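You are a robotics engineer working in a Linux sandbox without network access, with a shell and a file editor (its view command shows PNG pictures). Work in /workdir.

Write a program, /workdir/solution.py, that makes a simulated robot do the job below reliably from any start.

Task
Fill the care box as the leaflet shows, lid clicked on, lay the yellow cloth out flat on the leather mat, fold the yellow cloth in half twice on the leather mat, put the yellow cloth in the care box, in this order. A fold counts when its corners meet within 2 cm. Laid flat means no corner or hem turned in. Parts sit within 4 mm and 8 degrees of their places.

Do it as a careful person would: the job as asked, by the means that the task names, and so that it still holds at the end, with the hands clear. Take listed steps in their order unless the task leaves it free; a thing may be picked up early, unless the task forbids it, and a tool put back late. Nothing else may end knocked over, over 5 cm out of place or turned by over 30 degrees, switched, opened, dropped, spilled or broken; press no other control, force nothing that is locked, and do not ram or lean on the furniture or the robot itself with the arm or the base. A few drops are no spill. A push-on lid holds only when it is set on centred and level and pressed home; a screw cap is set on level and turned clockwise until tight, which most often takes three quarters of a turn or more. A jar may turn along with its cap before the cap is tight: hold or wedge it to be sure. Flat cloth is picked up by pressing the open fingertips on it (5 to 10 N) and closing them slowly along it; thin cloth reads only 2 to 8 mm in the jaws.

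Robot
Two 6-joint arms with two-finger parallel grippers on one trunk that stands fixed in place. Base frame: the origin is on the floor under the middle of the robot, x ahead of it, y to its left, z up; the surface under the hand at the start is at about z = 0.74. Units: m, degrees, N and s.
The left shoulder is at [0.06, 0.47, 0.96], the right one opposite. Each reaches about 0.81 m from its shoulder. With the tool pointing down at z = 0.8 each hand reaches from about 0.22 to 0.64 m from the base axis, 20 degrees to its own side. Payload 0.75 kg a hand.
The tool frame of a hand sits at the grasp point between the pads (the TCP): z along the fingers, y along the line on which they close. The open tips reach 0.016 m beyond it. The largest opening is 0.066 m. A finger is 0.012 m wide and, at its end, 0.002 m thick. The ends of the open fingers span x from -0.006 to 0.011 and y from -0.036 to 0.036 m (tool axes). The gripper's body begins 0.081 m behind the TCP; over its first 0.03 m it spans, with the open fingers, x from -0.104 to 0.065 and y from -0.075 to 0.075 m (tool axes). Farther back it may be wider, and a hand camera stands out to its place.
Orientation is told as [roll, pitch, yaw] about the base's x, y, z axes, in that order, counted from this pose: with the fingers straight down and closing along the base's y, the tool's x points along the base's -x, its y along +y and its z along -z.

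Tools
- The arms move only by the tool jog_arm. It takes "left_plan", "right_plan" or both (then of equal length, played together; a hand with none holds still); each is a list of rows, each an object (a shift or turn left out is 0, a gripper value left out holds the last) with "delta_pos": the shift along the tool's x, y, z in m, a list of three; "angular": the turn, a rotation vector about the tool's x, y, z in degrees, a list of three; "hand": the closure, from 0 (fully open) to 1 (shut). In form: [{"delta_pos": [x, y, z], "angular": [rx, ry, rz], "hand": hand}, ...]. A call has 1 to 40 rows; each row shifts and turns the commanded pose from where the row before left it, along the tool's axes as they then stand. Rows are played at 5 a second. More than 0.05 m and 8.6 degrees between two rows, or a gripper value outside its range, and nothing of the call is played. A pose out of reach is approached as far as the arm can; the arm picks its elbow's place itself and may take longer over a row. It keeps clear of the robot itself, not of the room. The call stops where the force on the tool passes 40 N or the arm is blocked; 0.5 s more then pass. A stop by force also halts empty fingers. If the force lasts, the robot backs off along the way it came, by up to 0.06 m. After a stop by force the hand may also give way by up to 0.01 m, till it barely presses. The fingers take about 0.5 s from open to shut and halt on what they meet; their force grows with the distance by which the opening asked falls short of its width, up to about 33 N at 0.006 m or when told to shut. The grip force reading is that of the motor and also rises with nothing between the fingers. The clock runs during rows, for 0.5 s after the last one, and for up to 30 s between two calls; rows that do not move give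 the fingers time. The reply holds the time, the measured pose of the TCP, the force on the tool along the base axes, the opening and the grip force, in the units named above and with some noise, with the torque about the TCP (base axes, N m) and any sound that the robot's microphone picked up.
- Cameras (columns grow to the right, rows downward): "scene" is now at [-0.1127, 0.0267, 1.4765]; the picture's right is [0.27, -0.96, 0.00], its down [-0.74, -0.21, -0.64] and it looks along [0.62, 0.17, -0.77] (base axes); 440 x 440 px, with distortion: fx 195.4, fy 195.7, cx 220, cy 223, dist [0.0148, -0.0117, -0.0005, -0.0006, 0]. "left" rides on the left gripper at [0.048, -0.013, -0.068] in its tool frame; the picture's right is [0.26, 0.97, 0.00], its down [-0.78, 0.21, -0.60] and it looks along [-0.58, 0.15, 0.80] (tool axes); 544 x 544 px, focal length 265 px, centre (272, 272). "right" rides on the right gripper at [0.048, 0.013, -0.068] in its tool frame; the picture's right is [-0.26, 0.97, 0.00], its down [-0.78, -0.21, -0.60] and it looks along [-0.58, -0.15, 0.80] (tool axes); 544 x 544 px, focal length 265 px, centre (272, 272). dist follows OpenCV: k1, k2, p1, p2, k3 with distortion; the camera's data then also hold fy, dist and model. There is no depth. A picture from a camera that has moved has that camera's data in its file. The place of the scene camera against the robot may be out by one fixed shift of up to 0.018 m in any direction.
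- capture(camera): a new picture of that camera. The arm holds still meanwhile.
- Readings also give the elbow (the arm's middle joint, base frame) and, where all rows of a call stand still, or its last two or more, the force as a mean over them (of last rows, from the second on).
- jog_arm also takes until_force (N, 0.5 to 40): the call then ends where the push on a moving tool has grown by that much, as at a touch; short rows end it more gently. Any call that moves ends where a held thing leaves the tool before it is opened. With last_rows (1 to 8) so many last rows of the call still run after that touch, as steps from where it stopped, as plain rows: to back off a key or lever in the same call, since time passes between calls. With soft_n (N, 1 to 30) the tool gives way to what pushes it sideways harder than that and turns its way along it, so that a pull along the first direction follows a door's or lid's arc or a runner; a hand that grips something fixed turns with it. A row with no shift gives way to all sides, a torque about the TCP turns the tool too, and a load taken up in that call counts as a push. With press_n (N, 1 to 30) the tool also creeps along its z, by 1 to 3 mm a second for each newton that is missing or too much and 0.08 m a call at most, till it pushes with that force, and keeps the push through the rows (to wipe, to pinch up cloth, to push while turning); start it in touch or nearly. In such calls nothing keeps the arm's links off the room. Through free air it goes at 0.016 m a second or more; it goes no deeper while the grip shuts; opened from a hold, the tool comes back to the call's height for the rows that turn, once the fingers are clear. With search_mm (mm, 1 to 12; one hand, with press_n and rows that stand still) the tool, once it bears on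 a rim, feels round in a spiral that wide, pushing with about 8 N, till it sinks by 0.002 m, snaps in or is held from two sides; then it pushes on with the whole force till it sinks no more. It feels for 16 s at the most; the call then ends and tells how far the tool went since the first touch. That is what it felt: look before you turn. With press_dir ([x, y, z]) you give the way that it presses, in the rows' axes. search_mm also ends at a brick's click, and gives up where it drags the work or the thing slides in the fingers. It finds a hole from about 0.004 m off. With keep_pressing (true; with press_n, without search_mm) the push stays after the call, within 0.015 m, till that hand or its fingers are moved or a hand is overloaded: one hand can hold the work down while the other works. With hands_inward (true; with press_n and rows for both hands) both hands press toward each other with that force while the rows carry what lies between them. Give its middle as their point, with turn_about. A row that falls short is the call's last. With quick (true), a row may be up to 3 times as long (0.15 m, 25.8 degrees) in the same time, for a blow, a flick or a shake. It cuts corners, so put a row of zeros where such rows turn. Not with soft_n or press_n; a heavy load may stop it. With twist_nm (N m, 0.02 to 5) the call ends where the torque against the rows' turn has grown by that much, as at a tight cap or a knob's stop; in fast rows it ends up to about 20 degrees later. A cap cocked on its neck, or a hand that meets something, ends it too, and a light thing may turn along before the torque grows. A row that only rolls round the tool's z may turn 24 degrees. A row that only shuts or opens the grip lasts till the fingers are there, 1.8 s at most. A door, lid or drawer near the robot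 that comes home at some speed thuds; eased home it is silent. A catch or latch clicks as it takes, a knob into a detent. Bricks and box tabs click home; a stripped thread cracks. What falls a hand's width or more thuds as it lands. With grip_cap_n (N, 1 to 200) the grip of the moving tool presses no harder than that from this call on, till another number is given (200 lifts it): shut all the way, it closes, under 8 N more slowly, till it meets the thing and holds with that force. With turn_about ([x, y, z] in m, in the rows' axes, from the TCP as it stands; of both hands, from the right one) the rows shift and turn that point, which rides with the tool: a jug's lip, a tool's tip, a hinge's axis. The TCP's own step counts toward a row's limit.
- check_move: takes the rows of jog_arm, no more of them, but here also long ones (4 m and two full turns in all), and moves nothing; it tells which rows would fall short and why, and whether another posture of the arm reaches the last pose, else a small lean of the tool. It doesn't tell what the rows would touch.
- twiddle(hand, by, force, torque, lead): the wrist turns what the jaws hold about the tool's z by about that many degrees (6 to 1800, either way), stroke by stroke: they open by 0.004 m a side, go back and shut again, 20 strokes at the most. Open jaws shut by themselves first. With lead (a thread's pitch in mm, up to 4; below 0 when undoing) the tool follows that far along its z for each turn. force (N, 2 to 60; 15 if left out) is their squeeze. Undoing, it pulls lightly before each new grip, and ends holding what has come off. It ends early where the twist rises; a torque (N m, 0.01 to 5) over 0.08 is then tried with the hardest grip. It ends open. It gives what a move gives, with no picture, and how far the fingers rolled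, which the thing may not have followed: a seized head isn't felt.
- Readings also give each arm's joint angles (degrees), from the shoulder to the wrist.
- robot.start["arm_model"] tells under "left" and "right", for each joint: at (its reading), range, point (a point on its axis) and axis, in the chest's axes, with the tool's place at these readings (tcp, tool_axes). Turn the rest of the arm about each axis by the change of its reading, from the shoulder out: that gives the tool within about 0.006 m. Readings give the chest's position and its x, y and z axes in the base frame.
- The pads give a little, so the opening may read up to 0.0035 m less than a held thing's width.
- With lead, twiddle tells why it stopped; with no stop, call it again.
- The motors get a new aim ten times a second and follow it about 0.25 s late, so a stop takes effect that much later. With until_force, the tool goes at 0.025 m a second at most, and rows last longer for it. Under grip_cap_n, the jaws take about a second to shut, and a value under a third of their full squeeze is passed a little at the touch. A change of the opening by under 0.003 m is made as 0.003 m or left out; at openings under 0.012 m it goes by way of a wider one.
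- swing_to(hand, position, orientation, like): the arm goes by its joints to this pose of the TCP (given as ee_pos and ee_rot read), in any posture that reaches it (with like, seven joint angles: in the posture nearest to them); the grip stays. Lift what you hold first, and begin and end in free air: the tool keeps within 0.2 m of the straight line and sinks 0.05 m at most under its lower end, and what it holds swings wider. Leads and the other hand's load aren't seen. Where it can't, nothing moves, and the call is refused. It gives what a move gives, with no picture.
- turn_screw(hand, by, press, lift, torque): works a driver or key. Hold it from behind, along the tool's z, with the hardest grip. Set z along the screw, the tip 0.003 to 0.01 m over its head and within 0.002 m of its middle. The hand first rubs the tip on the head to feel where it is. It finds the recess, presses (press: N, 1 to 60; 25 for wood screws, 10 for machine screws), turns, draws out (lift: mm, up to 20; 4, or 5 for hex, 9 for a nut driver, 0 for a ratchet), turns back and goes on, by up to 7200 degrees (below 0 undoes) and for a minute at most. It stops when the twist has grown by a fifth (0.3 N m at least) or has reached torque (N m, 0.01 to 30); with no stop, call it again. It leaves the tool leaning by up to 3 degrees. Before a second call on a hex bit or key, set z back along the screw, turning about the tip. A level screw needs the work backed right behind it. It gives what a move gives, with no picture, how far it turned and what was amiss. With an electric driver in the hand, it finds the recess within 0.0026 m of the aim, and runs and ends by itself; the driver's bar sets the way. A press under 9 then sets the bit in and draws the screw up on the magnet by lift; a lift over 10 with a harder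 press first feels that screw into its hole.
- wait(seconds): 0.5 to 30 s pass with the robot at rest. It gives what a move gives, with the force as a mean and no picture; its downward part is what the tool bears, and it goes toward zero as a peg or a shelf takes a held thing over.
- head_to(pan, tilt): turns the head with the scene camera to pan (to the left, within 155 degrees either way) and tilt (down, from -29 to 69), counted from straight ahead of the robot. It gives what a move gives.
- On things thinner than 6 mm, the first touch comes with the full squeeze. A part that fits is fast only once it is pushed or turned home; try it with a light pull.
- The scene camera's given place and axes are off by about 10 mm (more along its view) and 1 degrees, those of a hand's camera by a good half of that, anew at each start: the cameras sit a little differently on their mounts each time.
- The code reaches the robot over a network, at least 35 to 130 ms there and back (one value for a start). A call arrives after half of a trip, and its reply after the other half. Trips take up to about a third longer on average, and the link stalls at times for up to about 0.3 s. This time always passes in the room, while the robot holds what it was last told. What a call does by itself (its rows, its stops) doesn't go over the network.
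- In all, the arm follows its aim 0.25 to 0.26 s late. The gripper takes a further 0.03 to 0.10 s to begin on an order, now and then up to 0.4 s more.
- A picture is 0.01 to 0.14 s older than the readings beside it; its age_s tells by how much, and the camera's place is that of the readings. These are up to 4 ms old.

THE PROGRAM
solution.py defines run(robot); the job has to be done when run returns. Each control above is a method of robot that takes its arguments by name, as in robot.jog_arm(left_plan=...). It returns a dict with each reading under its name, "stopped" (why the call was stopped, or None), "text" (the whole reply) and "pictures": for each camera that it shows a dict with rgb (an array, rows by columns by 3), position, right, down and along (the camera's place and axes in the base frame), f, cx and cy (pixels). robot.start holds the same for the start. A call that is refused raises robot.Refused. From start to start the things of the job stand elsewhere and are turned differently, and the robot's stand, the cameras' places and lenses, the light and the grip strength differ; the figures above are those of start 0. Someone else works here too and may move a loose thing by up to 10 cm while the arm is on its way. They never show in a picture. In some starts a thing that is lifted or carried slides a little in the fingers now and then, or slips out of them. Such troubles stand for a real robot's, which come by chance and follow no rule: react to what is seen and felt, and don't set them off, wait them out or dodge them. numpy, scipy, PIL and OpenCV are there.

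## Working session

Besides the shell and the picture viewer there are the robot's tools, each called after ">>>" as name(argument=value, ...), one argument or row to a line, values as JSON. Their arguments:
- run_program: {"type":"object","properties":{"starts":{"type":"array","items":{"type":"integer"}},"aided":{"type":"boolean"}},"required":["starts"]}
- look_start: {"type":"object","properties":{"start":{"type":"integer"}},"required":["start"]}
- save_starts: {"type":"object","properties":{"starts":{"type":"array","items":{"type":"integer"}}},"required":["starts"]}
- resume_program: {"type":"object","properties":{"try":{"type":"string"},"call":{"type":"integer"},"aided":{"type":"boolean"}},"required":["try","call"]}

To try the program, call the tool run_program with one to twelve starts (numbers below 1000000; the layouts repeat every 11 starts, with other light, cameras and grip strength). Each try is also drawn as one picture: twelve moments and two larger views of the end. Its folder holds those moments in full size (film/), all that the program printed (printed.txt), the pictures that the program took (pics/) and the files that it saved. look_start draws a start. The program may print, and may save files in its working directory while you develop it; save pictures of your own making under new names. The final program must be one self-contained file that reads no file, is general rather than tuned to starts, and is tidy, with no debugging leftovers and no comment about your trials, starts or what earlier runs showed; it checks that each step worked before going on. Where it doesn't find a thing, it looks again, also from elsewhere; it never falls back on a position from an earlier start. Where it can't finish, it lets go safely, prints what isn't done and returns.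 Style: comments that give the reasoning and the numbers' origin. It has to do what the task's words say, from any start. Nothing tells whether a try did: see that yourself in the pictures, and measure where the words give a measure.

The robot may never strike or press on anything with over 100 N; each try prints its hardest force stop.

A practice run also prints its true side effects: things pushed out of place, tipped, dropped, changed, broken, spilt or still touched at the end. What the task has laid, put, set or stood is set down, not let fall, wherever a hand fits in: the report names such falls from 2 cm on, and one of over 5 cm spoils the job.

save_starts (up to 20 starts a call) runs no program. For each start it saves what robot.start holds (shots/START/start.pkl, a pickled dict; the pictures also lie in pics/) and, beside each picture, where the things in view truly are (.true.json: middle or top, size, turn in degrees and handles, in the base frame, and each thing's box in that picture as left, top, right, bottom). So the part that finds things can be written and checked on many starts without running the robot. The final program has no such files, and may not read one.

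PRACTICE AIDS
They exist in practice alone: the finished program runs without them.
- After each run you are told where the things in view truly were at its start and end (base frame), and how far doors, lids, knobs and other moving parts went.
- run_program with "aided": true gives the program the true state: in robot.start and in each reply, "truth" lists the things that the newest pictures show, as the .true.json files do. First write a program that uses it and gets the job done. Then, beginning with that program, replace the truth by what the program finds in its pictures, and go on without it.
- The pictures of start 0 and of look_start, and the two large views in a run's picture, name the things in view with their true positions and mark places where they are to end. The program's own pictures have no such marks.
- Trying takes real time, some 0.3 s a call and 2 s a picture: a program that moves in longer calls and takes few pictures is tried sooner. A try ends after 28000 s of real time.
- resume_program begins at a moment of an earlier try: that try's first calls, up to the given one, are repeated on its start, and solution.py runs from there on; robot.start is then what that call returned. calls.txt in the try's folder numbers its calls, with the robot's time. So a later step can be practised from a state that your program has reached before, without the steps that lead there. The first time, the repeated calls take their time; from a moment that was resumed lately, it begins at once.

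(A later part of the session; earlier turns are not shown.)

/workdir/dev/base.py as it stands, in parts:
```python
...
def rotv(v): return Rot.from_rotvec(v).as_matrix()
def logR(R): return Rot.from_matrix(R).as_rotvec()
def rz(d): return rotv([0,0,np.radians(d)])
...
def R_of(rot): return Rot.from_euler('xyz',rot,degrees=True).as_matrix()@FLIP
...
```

View /workdir/dev/m.png

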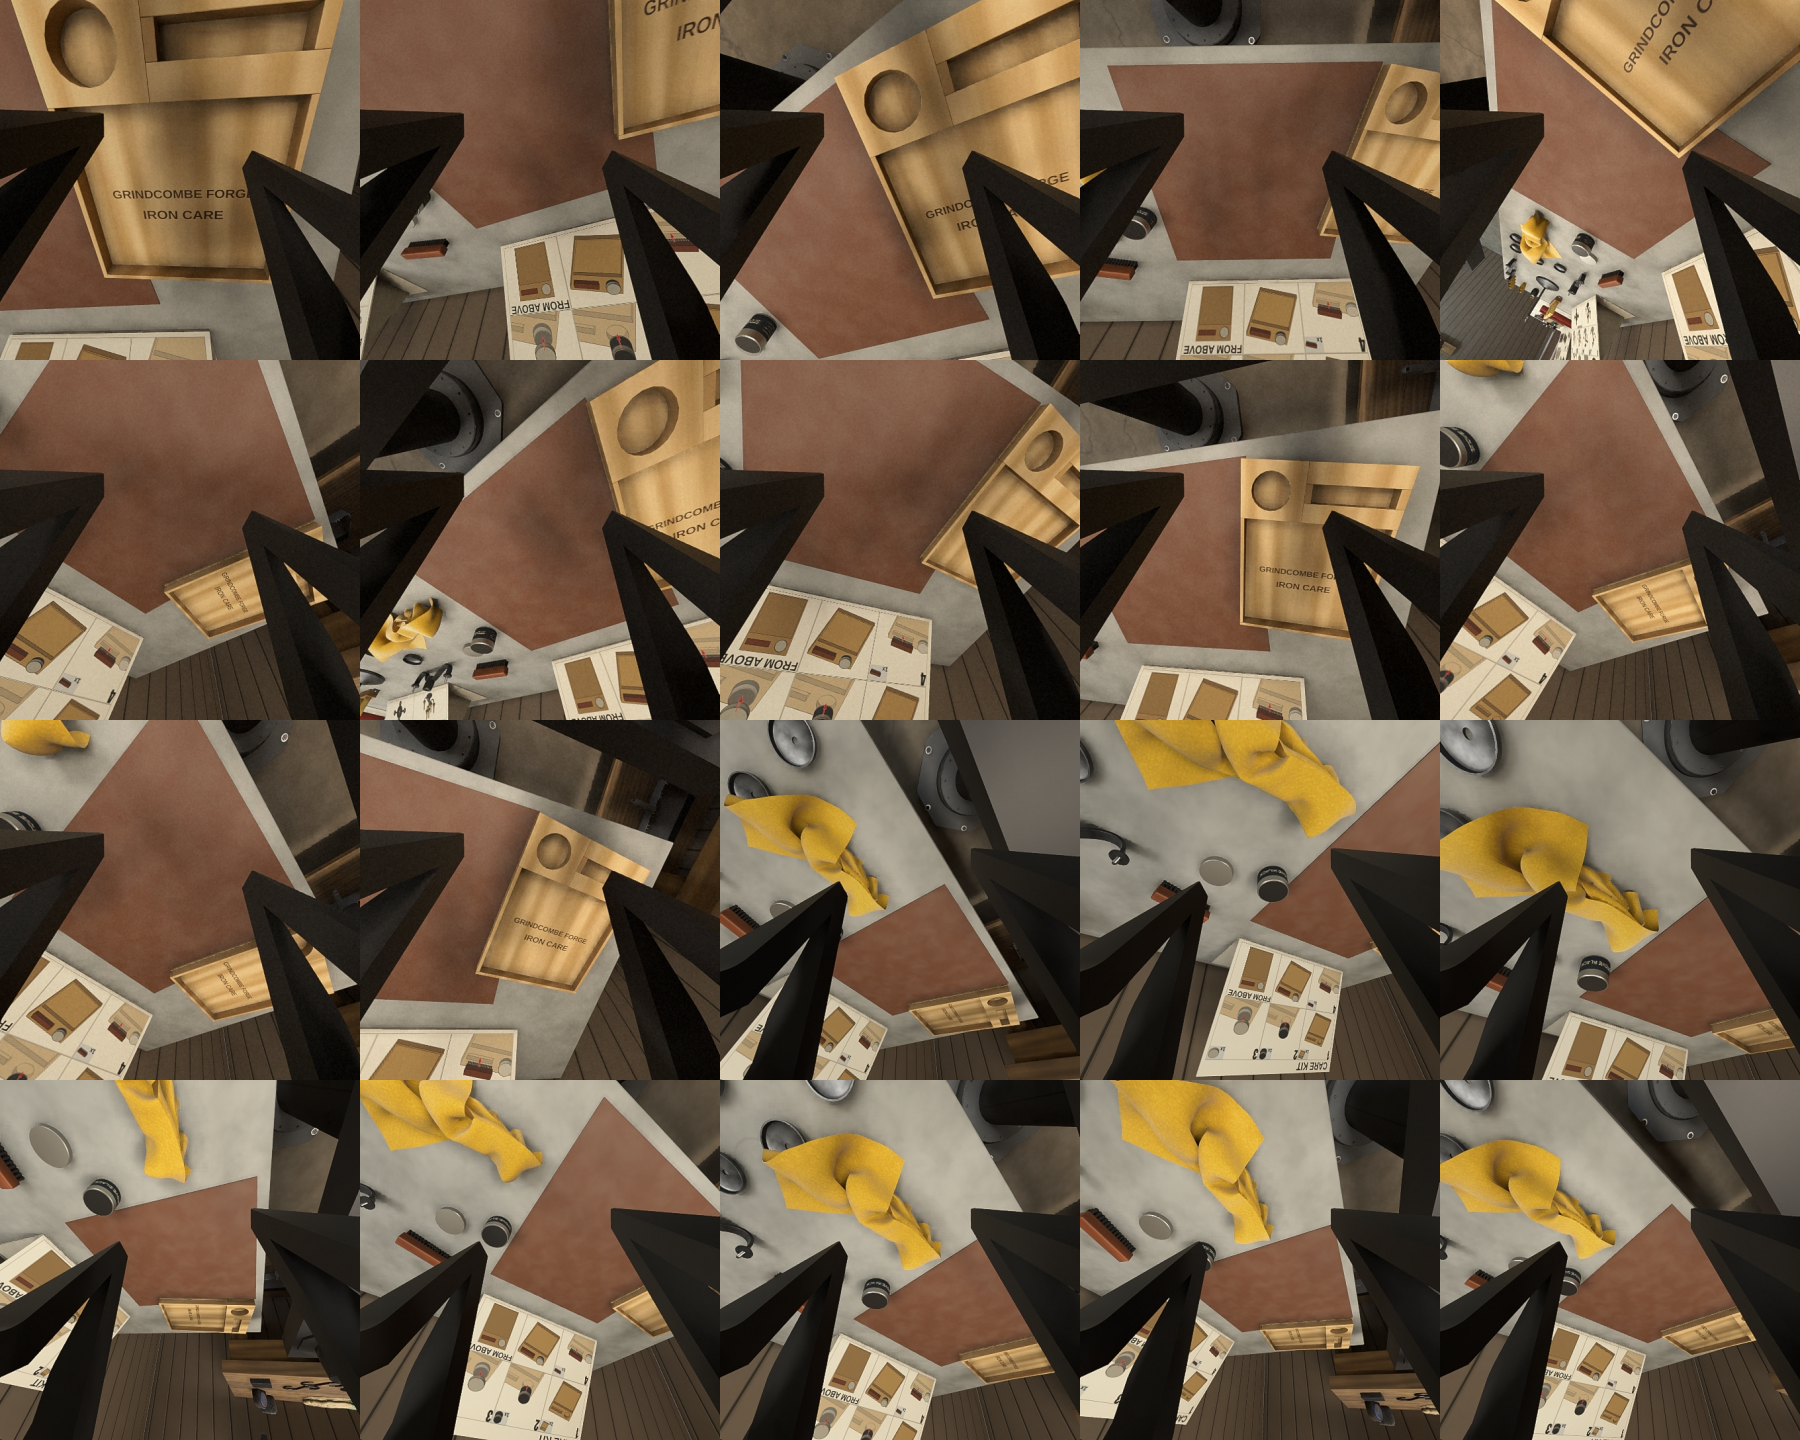

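View /workdir/dev/m2.png

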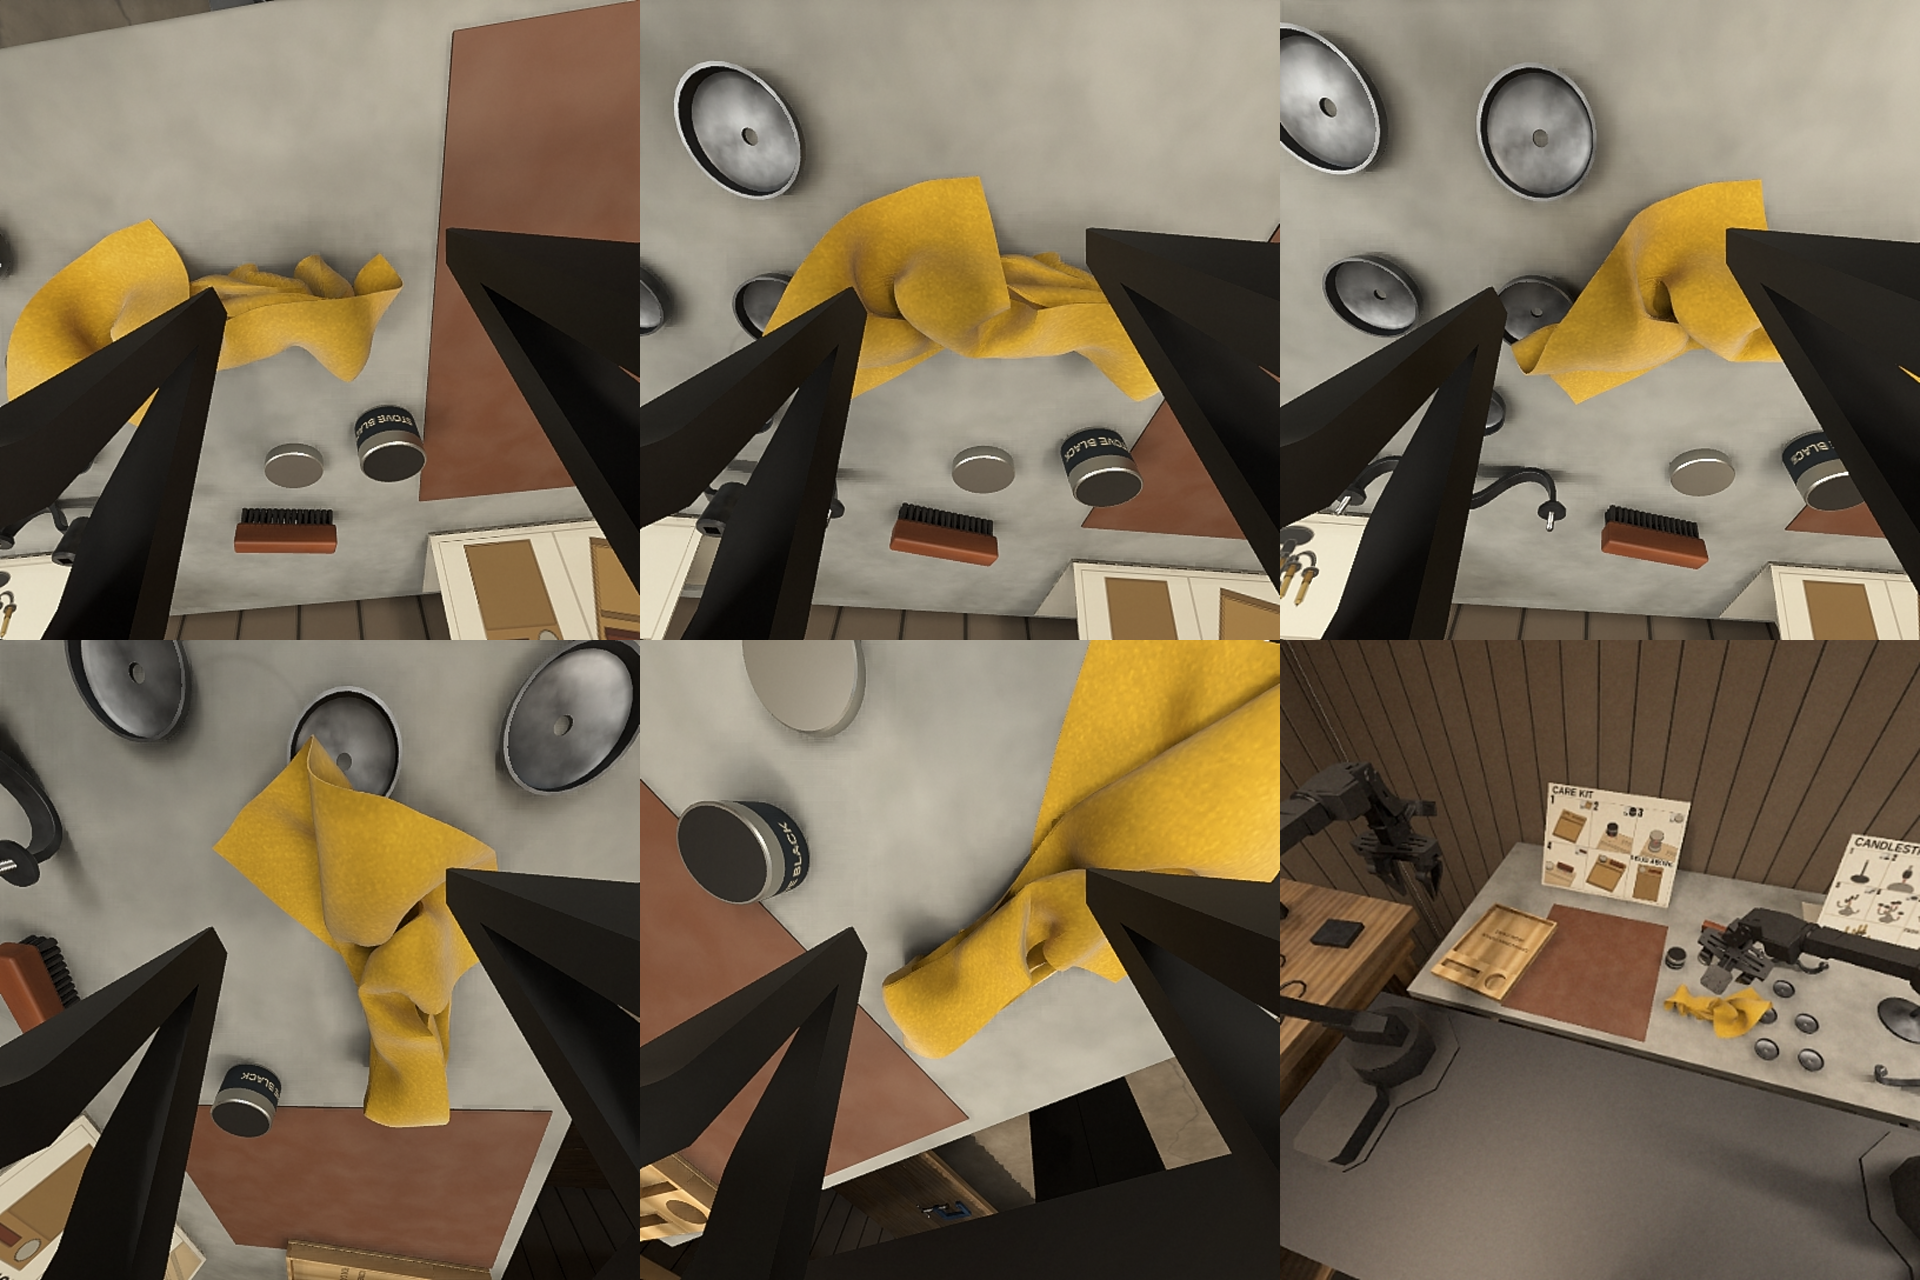

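```bash
cd /workdir; cat > dev/ortho.py <<'E'
import numpy as np, cv2
def proj(P,Rc,c,pic):
    q=(P-c)@Rc; z=np.maximum(q[...,2],1e-3); x=q[...,0]/z; y=q[...,1]/z
    if 'dist' in pic and pic['dist'] is not None:
        k1,k2,p1,p2,k3=pic['dist']; r2=np.minimum(x*x+y*y,3.0); g=1+k1*r2+k2*r2*r2+k3*r2**3
        x,y=x*g+2*p1*x*y+p2*(r2+2*x*x),y*g+p1*(r2+2*y*y)+2*p2*x*y
    return np.stack([pic['f']*x+pic['cx'],pic.get('fy',pic['f'])*y+pic['cy']],-1)
def camof(pic):
    R=np.stack([pic['right'],pic['down'],pic['along']],1); u,s,vt=np.linalg.svd(R); return u@vt,np.array(pic['position'])
def ortho(pic,z,x0,x1,y0,y1,res=0.001,cam=None):
    Rc,c=cam or camof(pic)
    X,Y=np.meshgrid(np.arange(x1,x0,-res),np.arange(y1,y0,-res),indexing='ij')
    uv=proj(np.stack([X,Y,0*X+z],-1),Rc,c,pic).astype(np.float32)
    return cv2.remap(pic['rgb'],uv[...,0],uv[...,1],cv2.INTER_CUBIC)
E
python3 -c "
import sys; sys.path.insert(0,'dev')
from ortho import *
import pickle
for i in range(0,20):
    d=pickle.load(open(f'shots/{i}/start.pkl','rb'))
    p=d['pictures']['scene']; im=p['rgb'].astype(float)
    import json
    T={o['name']:o for o in json.load(open(f'shots/{i}/pics/000_scene.true.json'))['things'] if 'centre' in o}
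    dy=T['yellow cloth']['centre'][1]+0.132
    out=[]
    for nm,P in (('table',[0.27,-0.1+dy,0.74]),('mat',[0.35,0.08+dy,0.742]),('wood',T['care box']['centre']),('cloth',[0.39,-0.19+dy,0.77])):
        u,v=proj(np.array(P),*camof(p),p).round().astype(int); c=im[v-2:v+3,u-2:u+3].mean((0,1))
        out.append('%s %3d a%.2f b%.2f'%(nm,c[1],np.log(c[0]/c[1]),np.log(c[1]/c[2])))
    print(i,' | '.join(out))
d=pickle.load(open('runs/004_start1/data.pkl','rb'))
P=d['pics']
cv2.imwrite('dev/m.png',np.hstack([ortho(P[0],0.74,0.15,0.95,-0.5,0.8),ortho(P[9],0.763,0.15,0.95,0.1,0.7)])[...,::-1])
"
```

```text
0 table 180 a0.05 b0.12 | mat  93 a0.38 b0.28 | wood 153 a0.25 b0.49 | cloth 164 a0.27 b1.00
1 table 172 a0.09 b0.14 | mat  89 a0.41 b0.32 | wood 150 a0.28 b0.51 | cloth 154 a0.29 b1.09
2 table 139 a0.01 b0.10 | mat  62 a0.36 b0.33 | wood 138 a0.20 b0.44 | cloth  89 a0.29 b1.29
3 table 160 a0.05 b0.08 | mat  84 a0.37 b0.25 | wood 133 a0.25 b0.43 | cloth 150 a0.27 b0.97
4 table 153 a0.10 b0.16 | mat  79 a0.46 b0.36 | wood 125 a0.31 b0.56 | cloth 163 a0.30 b0.98
5 table 183 a0.08 b0.10 | mat  91 a0.40 b0.28 | wood 160 a0.28 b0.48 | cloth 141 a0.32 b1.11
6 table 172 a0.10 b0.19 | mat  88 a0.45 b0.40 | wood 158 a0.28 b0.53 | cloth 176 a0.29 b1.03
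7 table 182 a0.01 b0.09 | mat  98 a0.33 b0.26 | wood 180 a0.19 b0.41 | cloth 109 a0.28 b1.29
8 table 177 a0.04 b0.10 | mat  96 a0.36 b0.28 | wood 156 a0.23 b0.49 | cloth 161 a0.23 b0.84
9 table 152 a0.04 b0.12 | mat  74 a0.38 b0.31 | wood 147 a0.21 b0.43 | cloth 152 a0.24 b0.96
10 table 183 a0.02 b0.05 | mat  92 a0.35 b0.22 | wood 196 a0.18 b0.34 | cloth 161 a0.23 b0.74
11 table 171 a0.10 b0.15 | mat  86 a0.44 b0.35 | wood 159 a0.28 b0.49 | cloth 108 a0.38 b1.44
12 table 170 a0.05 b0.14 | mat  87 a0.38 b0.32 | wood 144 a0.23 b0.51 | cloth 138 a0.29 b1.24
13 table 179 a-0.01 b0.04 | mat  91 a0.31 b0.21 | wood 164 a0.16 b0.37 | cloth 106 a0.26 b1.29
14 table 176 a0.05 b0.13 | mat  84 a0.37 b0.33 | wood 147 a0.24 b0.52 | cloth 112 a0.32 b1.20
15 table 166 a0.06 b0.11 | mat  89 a0.37 b0.28 | wood 170 a0.23 b0.45 | cloth 146 a0.28 b1.01
16 table 158 a0.08 b0.13 | mat  84 a0.42 b0.30 | wood 149 a0.27 b0.47 | cloth  78 a0.40 b1.48
17 table 173 a0.09 b0.10 | mat  88 a0.41 b0.27 | wood 124 a0.30 b0.48 | cloth 118 a0.35 b1.25
18 table 203 a0.03 b0.05 | mat 111 a0.35 b0.22 | wood 180 a0.21 b0.38 | cloth 118 a0.31 b1.18
19 table 174 a0.13 b0.14 | mat  95 a0.45 b0.32 | wood 152 a0.33 b0.54 | cloth 114 a0.40 b1.33
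```

View /workdir/dev/m.png

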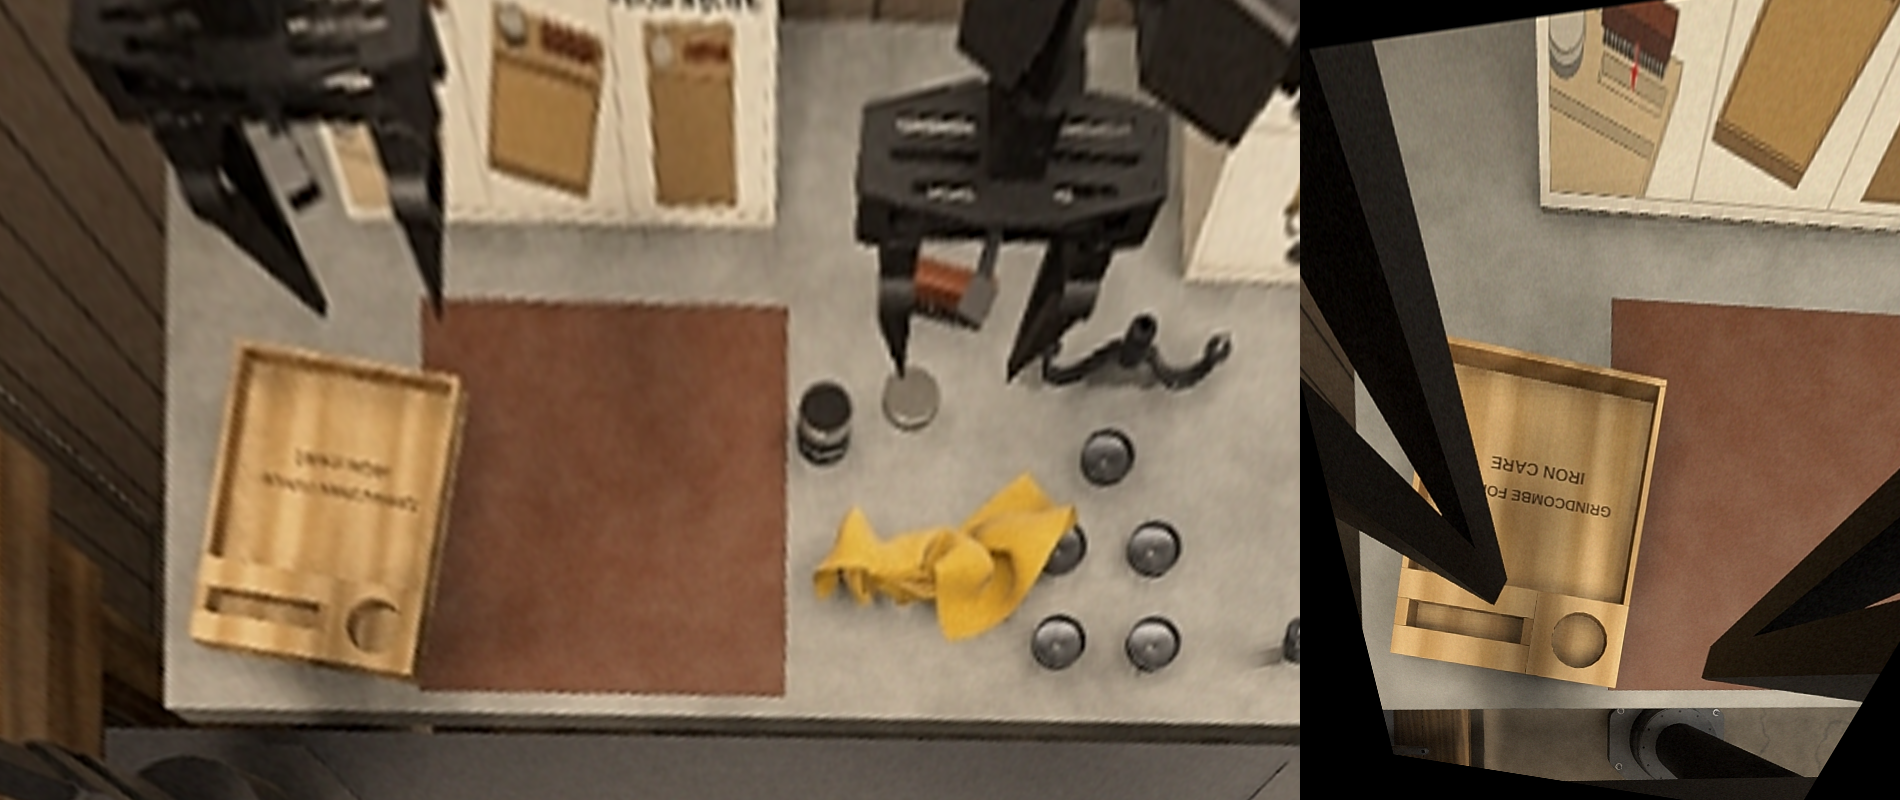

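```bash
cd /workdir; cat > dev/fit1.py <<'E'
import sys; sys.path.insert(0,'/workdir/dev')
from base import *
from ortho import *
from scipy.optimize import least_squares
def chroma(rgb,sig=0.8):
    im=cv2.GaussianBlur(rgb.astype(np.float32),(0,0),sig)+4
    L=np.log(im); return L[...,0]-L[...,1],L[...,1]-L[...,2],im.mean(2)
def white(pics):
    A=[];Bb=[]
    for p in pics:
        a,b,v=chroma(p['rgb']); m=(v>100)&(v<200)&(a<0.16)&(b<0.22); A.append(a[m]);Bb.append(b[m])
    return np.median(np.concatenate(A)),np.median(np.concatenate(Bb))
def sg(x): return 1/(1+np.exp(-np.clip(x,-30,30)))
def classes(p,w):
    a,b,v=chroma(p['rgb']); a=a-w[0]; b=b-w[1]; lit=sg((v-50)/5)
    return dict(mat=lit*sg((a-0.5*b-0.12)/0.025)*sg((a-0.15)/0.03),
        grey=lit*sg((0.09-np.abs(a))/0.02)*sg((0.12-np.abs(b))/0.03)*sg((v-75)/6),
        wood=lit*sg((b-0.2)/0.03)*sg((0.65-b)/0.05)*sg((0.12-(a-0.5*b))/0.025),v=v,a=a,b=b,lit=lit)
def samp(im,uv): return cv2.remap(im,uv[...,0].astype(np.float32),uv[...,1].astype(np.float32),cv2.INTER_LINEAR,borderValue=0)
def search(p,A,Bm,uv,n,L):
    t=np.arange(-L-5,L+5.01,0.5); q=uv[:,None]+t[None,:,None]*n[:,None]
    a=samp(A,q); b=samp(Bm,q); k=np.arange(10,len(t)-10)
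    s=(a[:,k-4]+a[:,k-7])*(b[:,k+4]+b[:,k+7])/4
    col=samp(p['rgb'].astype(np.float32),q); g=np.linalg.norm(col[:,k+1]-col[:,k-1],axis=2)
    sc=(s>0.4)*s*g; j=sc.argmax(1); i=np.arange(len(j)); ok=(s[i,j]>0.4)&(j>0)&(j<len(k)-1); j=np.clip(j,1,len(k)-2)
    y0,y1,y2=g[i,j-1],g[i,j],g[i,j+1]; d=np.clip(0.5*(y0-y2)/np.minimum(y0-2*y1+y2,-1e-6),-1,1)
    return t[k][j]+0.5*d,ok
def rect(c,yaw,sx,sy,z,step=0.008):
    P=[];N=[]
    for nx,ny in((1,0),(-1,0),(0,1),(0,-1)):
        l=(sy if nx else sx)/2-0.006
        for s in np.arange(-l,l,step):
            P.append([nx*sx/2+s*abs(ny),ny*sy/2+s*abs(nx),0]);N.append([nx,ny,0])
    R=rz(yaw); return np.array(P)@R.T+[c[0],c[1],z],np.array(N,float)@R.T
def normals(P,N,cam,p):
    uv=proj(P,*cam,p); T=np.cross([0,0,1.],N); d=proj(P+0.001*T,*cam,p)-uv; n=np.stack([d[:,1],-d[:,0]],1); n/=np.linalg.norm(n,axis=1)[:,None]+1e-9
    n*=np.sign(((proj(P+0.001*N,*cam,p)-uv)*n).sum(1))[:,None]
    vis=((P-cam[1])@cam[0][:,2]>0.03)&(uv>3).all(1)&(uv<p['rgb'].shape[0]-4).all(1)
    return uv,n,vis
def box_top(t,P):
    # box rests on the 2 mm mat with one side; take the truth's mean height
    P=P.copy(); P[:,2]=t['centre'][2]+0.011; return P
def measure(p,C,cam,L):
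    T=p['truth']; mat=[o for o in T if o['name']=='leather mat'][0]; bx=[o for o in T if o['name']=='care box'][0]
    out=[]
    P,N=rect(mat['top'],mat['yaw'],*mat['size'],0.742); uv,n,vis=normals(P,N,cam,p)
    t,ok=search(p,C['mat'],C['grey'],uv,n,L); ok&=vis; out.append((P[ok],uv[ok]+t[ok,None]*n[ok],n[ok]))
    P,N=rect(bx['centre'],bx['yaw'],0.216,0.29,bx['centre'][2]+0.011); uv,n,vis=normals(P,N,cam,p)
    vis&=((cam[1]-P)*N).sum(1)<0
    t,ok=search(p,C['wood'],C['grey']+C['mat'],uv,n,L); ok&=vis; out.append((P[ok],uv[ok]+t[ok,None]*n[ok],n[ok]))
    return [np.concatenate(x) for x in zip(*out)]
def fitcam(p,w,cam0):
    C=classes(p,w); x=np.zeros(6)
    def cm(x): return rotv(x[:3])@cam0[0],cam0[1]+x[3:]
    for L,sc in((30,6),(15,3),(8,1.5),(4,0.7),(3,0.5)):
        P,uv,n=measure(p,C,cm(x),L)
        if len(P)<10: return None
        f=lambda x:np.r_[((proj(P,*cm(x),p)-uv)*n).sum(1),x[:3]/0.3,x[3:]/0.05]
        r=least_squares(f,x,loss='cauchy',f_scale=sc); x=r.x
    cov=np.linalg.inv(r.jac.T@r.jac)*0.25
    return dict(cam=cm(x),sd=np.sqrt(np.diag(cov)),rms=np.median(np.abs(r.fun)),meas=(P,uv,n))
if __name__=='__main__':
    for run in sys.argv[1:]:
        d=pickle.load(open(run+'/data.pkl','rb')); res=[]
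        for h in('left','right'):
            pics=[p for p in d['pics'] if p['cam']==h]; w=white(pics)
            for i,p in enumerate(pics):
                c0=camof(p); r=fitcam(p,w,c0)
                if r is None: continue
                r.update(h=h,i=i,state=p['state'],c0=c0,pic={k:v for k,v in p.items() if k in('f','cx','cy')}); res.append(r)
                Rt=R_of(p['state'][h+'_ee_rot'])
                if run.endswith('1') and r['sd'][3:].max()<0.0015 and i<24: print(h,i,len(r['meas'][0]),'%.2f'%r['rms'],'rot(tool)',(Rt.T@np.degrees(logR(r['cam'][0]@c0[0].T))).round(1),'pos',(1000*(r['cam'][1]-c0[1])).round(1),p['state'][h+'_joint angles'])
        pickle.dump((res,d['start']['arm_model']),open(run+'/fit.pkl','wb'))
E
python3 dev/fit1.py runs/004_start1 runs/004_start4 runs/004_start12
```

```text
left 0 104 0.21 rot(tool) [ 3.   1.3 -0.6] pos [11.3 -2.2 -8.8] [-1.1, 14.1, 0.0, 115.7, -0.4, 60.5, -28.9]
left 2 142 0.12 rot(tool) [ 3.2  0.5 -0.3] pos [ 10.2  -3.6 -11.3] [12.3, 9.6, 0.0, 117.8, -1.5, 68.4, -34.0]
left 3 144 0.17 rot(tool) [1.1 3.6 0.3] pos [ 15.4   7.9 -10.7] [44.5, 7.1, 0.0, 101.5, 2.8, 75.2, 28.4]
left 4 140 0.14 rot(tool) [ 2.7 -1.8  0.7] pos [  7.3  -9.9 -10.5] [6.9, 27.6, 0.0, 79.6, 8.5, 85.5, -73.0]
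left 5 123 0.19 rot(tool) [-2.4  3.5  0.5] pos [ 11.3  17.4 -10. ] [44.5, 23.1, 0.0, 82.4, 0.3, 74.8, 82.3]
left 6 104 0.10 rot(tool) [ 2.3  1.7 -0.8] pos [ 13.3  -5.9 -11.3] [36.2, -7.4, 0.0, 130.2, -0.5, 57.2, -14.9]
left 8 175 0.29 rot(tool) [2.9 1.7 0.2] pos [13.8 -2.7 -9.2] [6.1, -6.8, 0.0, 122.1, 5.5, 78.0, -17.8]
left 10 153 0.26 rot(tool) [-2.8  3.  -0.3] pos [13.9 16.8 -9.8] [52.6, 17.7, 0.0, 90.3, 2.0, 66.1, 86.8]
left 11 135 0.24 rot(tool) [0.8 3.7 0.3] pos [11.9  4.9 -9.2] [24.2, -0.1, 0.0, 110.6, 0.0, 85.1, 26.3]
left 13 145 0.15 rot(tool) [ 2.3 -1.7 -0.3] pos [  8.1 -10.4 -10.5] [1.4, 10.2, 0.0, 101.6, 2.4, 64.9, -85.5]
left 14 85 0.15 rot(tool) [-1.1  4.3  1.5] pos [ 18.2  14.6 -10.6] [41.5, 47.0, 0.0, 34.8, -2.4, 106.3, 52.4]
left 16 105 0.23 rot(tool) [ 1.5  3.7 -0.7] pos [17.8  3.4 -5.1] [27.0, -7.5, 0.0, 133.9, -0.2, 53.1, 14.0]
left 17 131 0.16 rot(tool) [3.5 0.3 0.4] pos [ 12.7  -3.5 -13.2] [16.5, 15.8, 0.0, 87.3, -0.8, 79.5, -40.5]
left 20 171 0.19 rot(tool) [ 3.1 -0.7  0.2] pos [ 10.4  -7.5 -10.9] [6.2, 5.6, 0.0, 105.4, -0.5, 75.0, -57.8]
left 21 126 0.17 rot(tool) [0.5 3.7 0.4] pos [15.6 11.7 -8.6] [50.3, 18.3, 0.0, 103.3, 0.7, 68.7, 40.2]
left 22 124 0.13 rot(tool) [3.7 0.8 0.2] pos [15.7 -3.3 -9.4] [7.7, 17.3, 0.0, 85.6, 0.4, 78.1, -42.3]
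right 3 179 0.20 rot(tool) [ 2.9 -1.9 -1. ] pos [  0.2  12.5 -10.5] [55.0, 19.6, 0.0, 78.8, -0.4, 72.9, -32.8]
right 8 156 0.17 rot(tool) [ 1.8 -2.5 -1.6] pos [ 2.2 10.4 -6.3] [56.5, 11.8, 0.0, 112.5, 0.1, 52.6, -10.8]
right 9 125 0.14 rot(tool) [ 3.  -1.1 -0.9] pos [-0.8 11.5 -9.9] [47.0, 41.5, 0.0, 66.4, -0.6, 77.9, -40.6]
right 14 169 0.16 rot(tool) [ 2.9 -3.8  0.2] pos [ 2.5 13.9 -1.9] [56.1, 57.0, 0.0, 18.2, -0.4, 108.3, -24.4]
right 23 113 0.14 rot(tool) [ 3.1 -0.4 -1.3] pos [ 0.9 13.6 -7. ] [38.2, 25.4, 0.0, 95.1, -7.9, 62.4, -53.3]
```

```bash
cd /workdir; cat > dev/fit2.py <<'E'
import sys; sys.path.insert(0,'/workdir/dev')
from fit1 import *
J=[0,1,3,4,5,6]
def chain(M,q):
    """returns tcp,R, joint points, axes (base frame)"""
    R=np.eye(3); t=np.array([0,0,0.96]); pts=[];ax=[]
    for j,qq in zip(J,q):
        a=np.array(M['axis'][j]); a=a/np.linalg.norm(a); p=np.array(M['point'][j])
        pts.append(R@p+t); ax.append(R@a)
        Rj=rotv(a*np.radians(qq-M['at'][j])); t=t+R@(p-Rj@p); R=R@Rj
    A=np.array(M['tool_axes']).T; u,s,vt=np.linalg.svd(A)
    return R@np.array(M['tcp'])+t,R@u@vt,np.array(pts),np.array(ax)
def torques(tcp,R,pts,ax):
    ms=[(0.8,(pts[1]+pts[2])/2,2),(0.75,(pts[2]+pts[4])/2,3),(0.9,(pts[4]*0.55+tcp*0.45),5)]
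    tau=np.zeros(6)
    for m,c,k in ms:
        for j in range(k if k<5 else 6): tau[j]+=np.cross(c-pts[j],[0,0,-9.81*m])@ax[j]
    return tau
def prep(r,M):
    h=r['h']; q=np.array(r['state'][h+'_joint angles'])[J]; tcp,R,pts,ax=chain(M[h],q)
    r['fk']=(tcp,R,pts,ax); r['tau']=torques(tcp,R,pts,ax); r['q']=q
def cam_model(r,dq,mount):
    tcp,R,pts,ax=r['fk']; Rc,c=r['c0']
    c=c+R@mount[3:]; Rc=rotv(R@mount[:3])@Rc
    for j in range(5,-1,-1):
        Rj=rotv(ax[j]*dq[j]); c=Rj@(c-pts[j])+pts[j]; Rc=Rj@Rc
    return Rc,c
if __name__=='__main__':
  for run in sys.argv[1:]:
    res,M=pickle.load(open(run+'/fit.pkl','rb'))
    for h in('left','right'):
        rs=[r for r in res if r['h']==h and r['rms']<0.35 and r['sd'][3:].max()<0.004 and len(r['meas'][0])>60]
        for r in rs: prep(r,M)
        print(run,h,len(rs),'fk vs read',np.abs([r['fk'][0]-r['state'][h+'_ee_pos'] for r in rs]).max(0))
        for mode in (0,1):
            def dq(r,x): return x[:6]+mode*x[12:18]*r['tau']
            def f(x):
                o=[x[:6]/0.1,x[6:9]/0.012,x[9:12]/0.005,x[12:18]/0.03]
                for r in rs:
                    P,uv,n=r['meas']; o.append(((proj(P[::3],*cam_model(r,dq(r,x),x[6:12]),r['pic'])-uv[::3])*n[::3]).sum(1))
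                return np.concatenate(o)
            s=least_squares(f,np.zeros(18),loss='cauchy',f_scale=2); s=least_squares(f,s.x,loss='cauchy',f_scale=1); x=s.x
            g=[r for r in rs if r['sd'][3:].max()<0.0015]
            E=np.array([np.r_[np.degrees(logR(r['cam'][0]@cam_model(r,dq(r,x),x[6:12])[0].T)),1000*(r['cam'][1]-cam_model(r,dq(r,x),x[6:12])[1])] for r in g])
            print('  mode',mode,'px %.2f'%np.median(np.abs(s.fun)),'bias',np.degrees(x[:6]).round(2),'mount',np.degrees(x[6:9]).round(2),(1000*x[9:12]).round(1),'comp',np.degrees(x[12:]).round(2),'res',np.sqrt((E**2).mean(0)).round(2))
        print('   tau mean',np.mean([r['tau'] for r in rs],0).round(2),np.std([r['tau'] for r in rs],0).round(2))
E
python3 dev/fit2.py runs/004_start1 runs/004_start4 runs/004_start12
```

```text
runs/004_start1 left 30 fk vs read [0.0005 0.0004 0.0005]
  mode 0 px 0.72 bias [-1.34  1.06 -1.    2.54  2.39 -2.08] mount [-0.46  0.33 -0.03] [-14.1   4.5   8.2] comp [0. 0. 0. 0. 0. 0.] res [0.3  0.28 0.2  2.08 2.25 2.11]
  mode 1 px 0.61 bias [-1.33  1.88 -2.14  2.55  2.45 -1.98] mount [-0.5   0.2   0.04] [-13.    4.1   7.4] comp [ 0.   -0.07  0.25 -0.75 -0.02  0.  ] res [0.32 0.27 0.21 1.99 2.74 1.94]
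   tau mean [ 0.    5.73  3.32 -0.01 -0.06  0.  ] [0.   1.47 0.32 0.03 0.09 0.  ]
runs/004_start1 right 21 fk vs read [0.0005 0.0005 0.0005]
  mode 0 px 0.70 bias [ 1.2   0.9   0.25 -1.97 -3.58  0.65] mount [-0.18 -0.54  0.05] [-2.1 -1.9 -0.5] comp [0. 0. 0. 0. 0. 0.] res [0.78 0.34 0.22 2.85 1.46 4.62]
  mode 1 px 0.68 bias [ 1.32  0.6  -0.37 -2.07 -3.72  0.78] mount [-0.31 -0.46  0.07] [-2.5 -2.7  0.2] comp [ 0.    0.    0.26 -1.27 -0.98 -0.02] res [0.81 0.33 0.23 2.79 1.28 4.4 ]
   tau mean [ 0.    7.2   3.56 -0.    0.03 -0.  ] [0.   1.2  0.19 0.03 0.09 0.  ]
runs/004_start4 left 29 fk vs read [0.0004 0.0006 0.0007]
  mode 0 px 0.79 bias [-0.76  0.46 -0.01  2.85 -1.56  0.5 ] mount [-0.55 -0.42  0.12] [  2.3   8.1 -11.8] comp [0. 0. 0. 0. 0. 0.] res [0.28 0.42 0.21 3.27 1.98 2.34]
  mode 1 px 0.57 bias [-0.71 -1.08  0.01  2.71 -1.12  0.41] mount [-0.48 -0.25 -0.04] [ 1.3  7.9 -6.9] comp [0.   0.13 0.02 0.27 0.59 0.01] res [0.2  0.45 0.18 3.07 1.76 2.25]
   tau mean [ 0.    5.74  3.29 -0.01 -0.06  0.  ] [0.   1.4  0.34 0.03 0.1  0.  ]
runs/004_start4 right 19 fk vs read [0.0004 0.0006 0.0006]
  mode 0 px 0.53 bias [ 0.17  0.4  -0.08  1.08 -1.95 -1.81] mount [ 0.05 -0.53 -0.01] [-2.4  2.9  0.6] comp [0. 0. 0. 0. 0. 0.] res [0.65 0.57 0.31 2.91 2.48 3.21]
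  mode 1 px 0.50 bias [ 0.21  0.35 -0.29  1.05 -2.1  -1.73] mount [-0.04 -0.45 -0.04] [-2.5  2.4 -0.6] comp [ 0.    0.    0.09 -0.18 -0.5  -0.02] res [0.67 0.61 0.32 3.06 2.57 3.39]
   tau mean [0.   7.28 3.53 0.01 0.01 0.  ] [0.   1.26 0.18 0.03 0.1  0.  ]
runs/004_start12 left 31 fk vs read [0.0007 0.0005 0.0005]
  mode 0 px 0.72 bias [-1.49  0.87 -0.92  2.48  2.37 -1.54] mount [ 0.13  0.18 -0.14] [-3.2  5.1 -1.4] comp [0. 0. 0. 0. 0. 0.] res [0.35 0.27 0.16 2.21 2.42 1.64]
  mode 1 px 0.53 bias [-1.45  2.22 -1.94  2.5   2.16 -1.53] mount [ 0.12 -0.04 -0.15] [-1.9  5.1 -4.8] comp [ 0.   -0.1   0.23 -1.   -0.75 -0.01] res [0.28 0.26 0.17 1.77 2.25 1.52]
   tau mean [ 0.    5.74  3.34 -0.01 -0.05 -0.  ] [0.   1.44 0.32 0.03 0.09 0.  ]
runs/004_start12 right 20 fk vs read [0.0005 0.0005 0.0007]
  mode 0 px 0.35 bias [ 1.31  0.51  0.28 -2.04 -3.27  1.93] mount [-0.06  0.54 -0.11] [-4.  -0.9  0.9] comp [0. 0. 0. 0. 0. 0.] res [0.13 0.12 0.08 1.32 1.39 1.08]
  mode 1 px 0.32 bias [ 1.37  0.96 -0.08 -2.1  -3.4   2.02] mount [-0.12  0.47 -0.1 ] [-3.3 -1.3 -1.1] comp [ 0.   -0.02  0.08  0.1  -0.71 -0.  ] res [0.12 0.17 0.08 1.64 1.31 1.09]
   tau mean [ 0.    7.17  3.52  0.02  0.01 -0.  ] [0.   1.23 0.2  0.02 0.1  0.  ]
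```

```bash
cd /workdir; cat > dev/fit3.py <<'E'
import sys; sys.path.insert(0,'/workdir/dev')
from fit2 import *
for run in sys.argv[1:]:
    res,M=pickle.load(open(run+'/fit.pkl','rb')); d=pickle.load(open(run+'/data.pkl','rb'))
    for h in('left',):
        Q=np.array([p['state'][h+'_joint angles'] for p in d['pics'] if p['cam']==h])[:,J]
        rs=[r for r in res if r['h']==h and r['rms']<0.35 and r['sd'][3:].max()<0.004 and len(r['meas'][0])>60 and r['i']>0 and (r['i']<33 or '4' not in run[-1])]
        for r in rs: prep(r,M); r['dir']=np.tanh((Q[r['i']]-Q[r['i']-1])/1.0)
        for mode in (1,2,3,4):
            def dq(r,x): return x[:6]+x[12:18]*r['tau']+(mode in(2,4))*x[18:24]*r['dir']+(mode>=3)*x[24:30]*np.tanh((r['tau']-np.array([0,0,0,0,x[30],0]))/0.03)*[0,0,0,1,1,0]
            def f(x):
                o=[x[:6]/0.1,x[6:9]/0.012,x[9:12]/0.008,x[12:18]/0.03,x[18:30]/0.03,x[30:]/0.1]
                for r in rs:
                    P,uv,n=r['meas']; o.append(((proj(P[::3],*cam_model(r,dq(r,x),x[6:12]),r['pic'])-uv[::3])*n[::3]).sum(1))
                return np.concatenate(o)
            s=least_squares(f,np.zeros(31),loss='cauchy',f_scale=2,x_scale=0.01); s=least_squares(f,s.x,loss='cauchy',f_scale=1,x_scale=0.01); x=s.x
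            g=[r for r in rs if r['sd'][3:].max()<0.0015]
            E=np.array([np.r_[np.degrees(logR(r['cam'][0]@cam_model(r,dq(r,x),x[6:12])[0].T)),1000*(r['cam'][1]-cam_model(r,dq(r,x),x[6:12])[1])] for r in g])
            print(run[-7:],mode,'px %.2f'%np.median(np.abs(s.fun)),'bias',np.degrees(x[:6]).round(2),'mnt',(1000*x[9:12]).round(1),'comp',np.degrees(x[13:17]).round(2),'dir',np.degrees(x[18:24]).round(2),'sg',np.degrees(x[27:29]).round(2),'res',np.sqrt((E**2).mean(0)).round(2))
E
python3 dev/fit3.py runs/004_start1 runs/004_start4 runs/004_start12
```

```text
_start1 1 px 0.60 bias [-1.33  1.93 -2.17  2.55  2.43 -1.96] mnt [-13.    4.3   7.1] comp [-0.07  0.26 -0.86 -0.06] dir [0. 0. 0. 0. 0. 0.] sg [0. 0.] res [0.32 0.27 0.21 1.92 2.72 1.96]
_start1 2 px 0.52 bias [-1.39  1.64 -1.95  2.59  2.43 -2.17] mnt [-13.9   4.5   8. ] comp [-0.07  0.24 -0.48 -0.19] dir [ 0.01 -0.05 -0.1   0.   -0.06 -0.09] sg [0. 0.] res [0.32 0.25 0.16 1.93 2.31 1.91]
_start1 3 px 0.58 bias [-1.33  1.95 -2.16  2.56  2.36 -1.99] mnt [-13.    4.4   6.7] comp [-0.08  0.27 -1.72  0.29] dir [-0.  0. -0.  0. -0.  0.] sg [ 0.06 -0.06] res [0.32 0.27 0.21 1.93 2.65 1.95]
_start1 4 px 0.50 bias [-1.38  1.66 -1.86  2.58  2.3  -2.14] mnt [-13.7   4.6   7.8] comp [-0.07  0.22 -1.56  0.04] dir [-0.02 -0.05 -0.1   0.   -0.05 -0.13] sg [ 0.08 -0.1 ] res [0.32 0.25 0.16 1.95 2.24 1.9 ]
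_start4 1 px 0.53 bias [-0.78 -1.08  0.04  2.75 -1.15  0.4 ] mnt [ 1.3  7.4 -7.2] comp [0.13 0.02 0.24 0.6 ] dir [0. 0. 0. 0. 0. 0.] sg [0. 0.] res [0.2  0.49 0.17 3.34 1.81 2.24]
_start4 2 px 0.46 bias [-0.8  -1.34  0.35  2.72 -1.18  0.37] mnt [ 0.2  7.2 -6.8] comp [ 0.14 -0.01 -0.71  0.59] dir [ 0.11  0.01 -0.03 -0.06 -0.02  0.04] sg [0. 0.] res [0.19 0.51 0.16 3.28 1.86 2.27]
_start4 3 px 0.51 bias [-0.8  -1.02 -0.17  2.76 -1.06  0.36] mnt [ 1.5  7.1 -7.1] comp [ 0.13  0.07 -2.08  0.04] dir [0. 0. 0. 0. 0. 0.] sg [0.16 0.14] res [0.2  0.5  0.17 3.33 1.8  2.21]
_start4 4 px 0.48 bias [-0.82 -1.34  0.16  2.74 -1.06  0.33] mnt [ 0.6  7.  -6.6] comp [ 0.14  0.02 -1.6   0.14] dir [ 0.09 -0.01 -0.02 -0.05 -0.02  0.02] sg [0.07 0.12] res [0.19 0.52 0.17 3.31 1.81 2.26]
start12 1 px 0.50 bias [-1.45  2.23 -1.96  2.49  2.17 -1.49] mnt [-1.8  5.3 -4.8] comp [-0.1   0.23 -1.09 -0.75] dir [0. 0. 0. 0. 0. 0.] sg [0. 0.] res [0.28 0.27 0.16 1.78 2.21 1.54]
start12 2 px 0.50 bias [-1.48  2.02 -1.4   2.51  2.05 -1.49] mnt [-2.9  5.3 -4.5] comp [-0.11  0.15 -0.39 -0.72] dir [ 0.07 -0.02 -0.07  0.04 -0.01  0.13] sg [0. 0.] res [0.29 0.26 0.16 1.87 2.18 1.47]
start12 3 px 0.52 bias [-1.45  2.3  -1.96  2.5   2.11 -1.51] mnt [-1.9  5.3 -5.3] comp [-0.11  0.25 -1.22 -0.27] dir [-0.  0.  0. -0. -0. -0.] sg [ 0.02 -0.07] res [0.27 0.27 0.16 1.77 2.19 1.52]
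start12 4 px 0.50 bias [-1.47  2.08 -1.41  2.51  1.99 -1.49] mnt [-2.9  5.3 -4.9] comp [-0.11  0.16 -0.68 -0.59] dir [ 0.07 -0.02 -0.07  0.04 -0.01  0.12] sg [ 0.02 -0.03] res [0.29 0.26 0.16 1.85 2.16 1.48]
```

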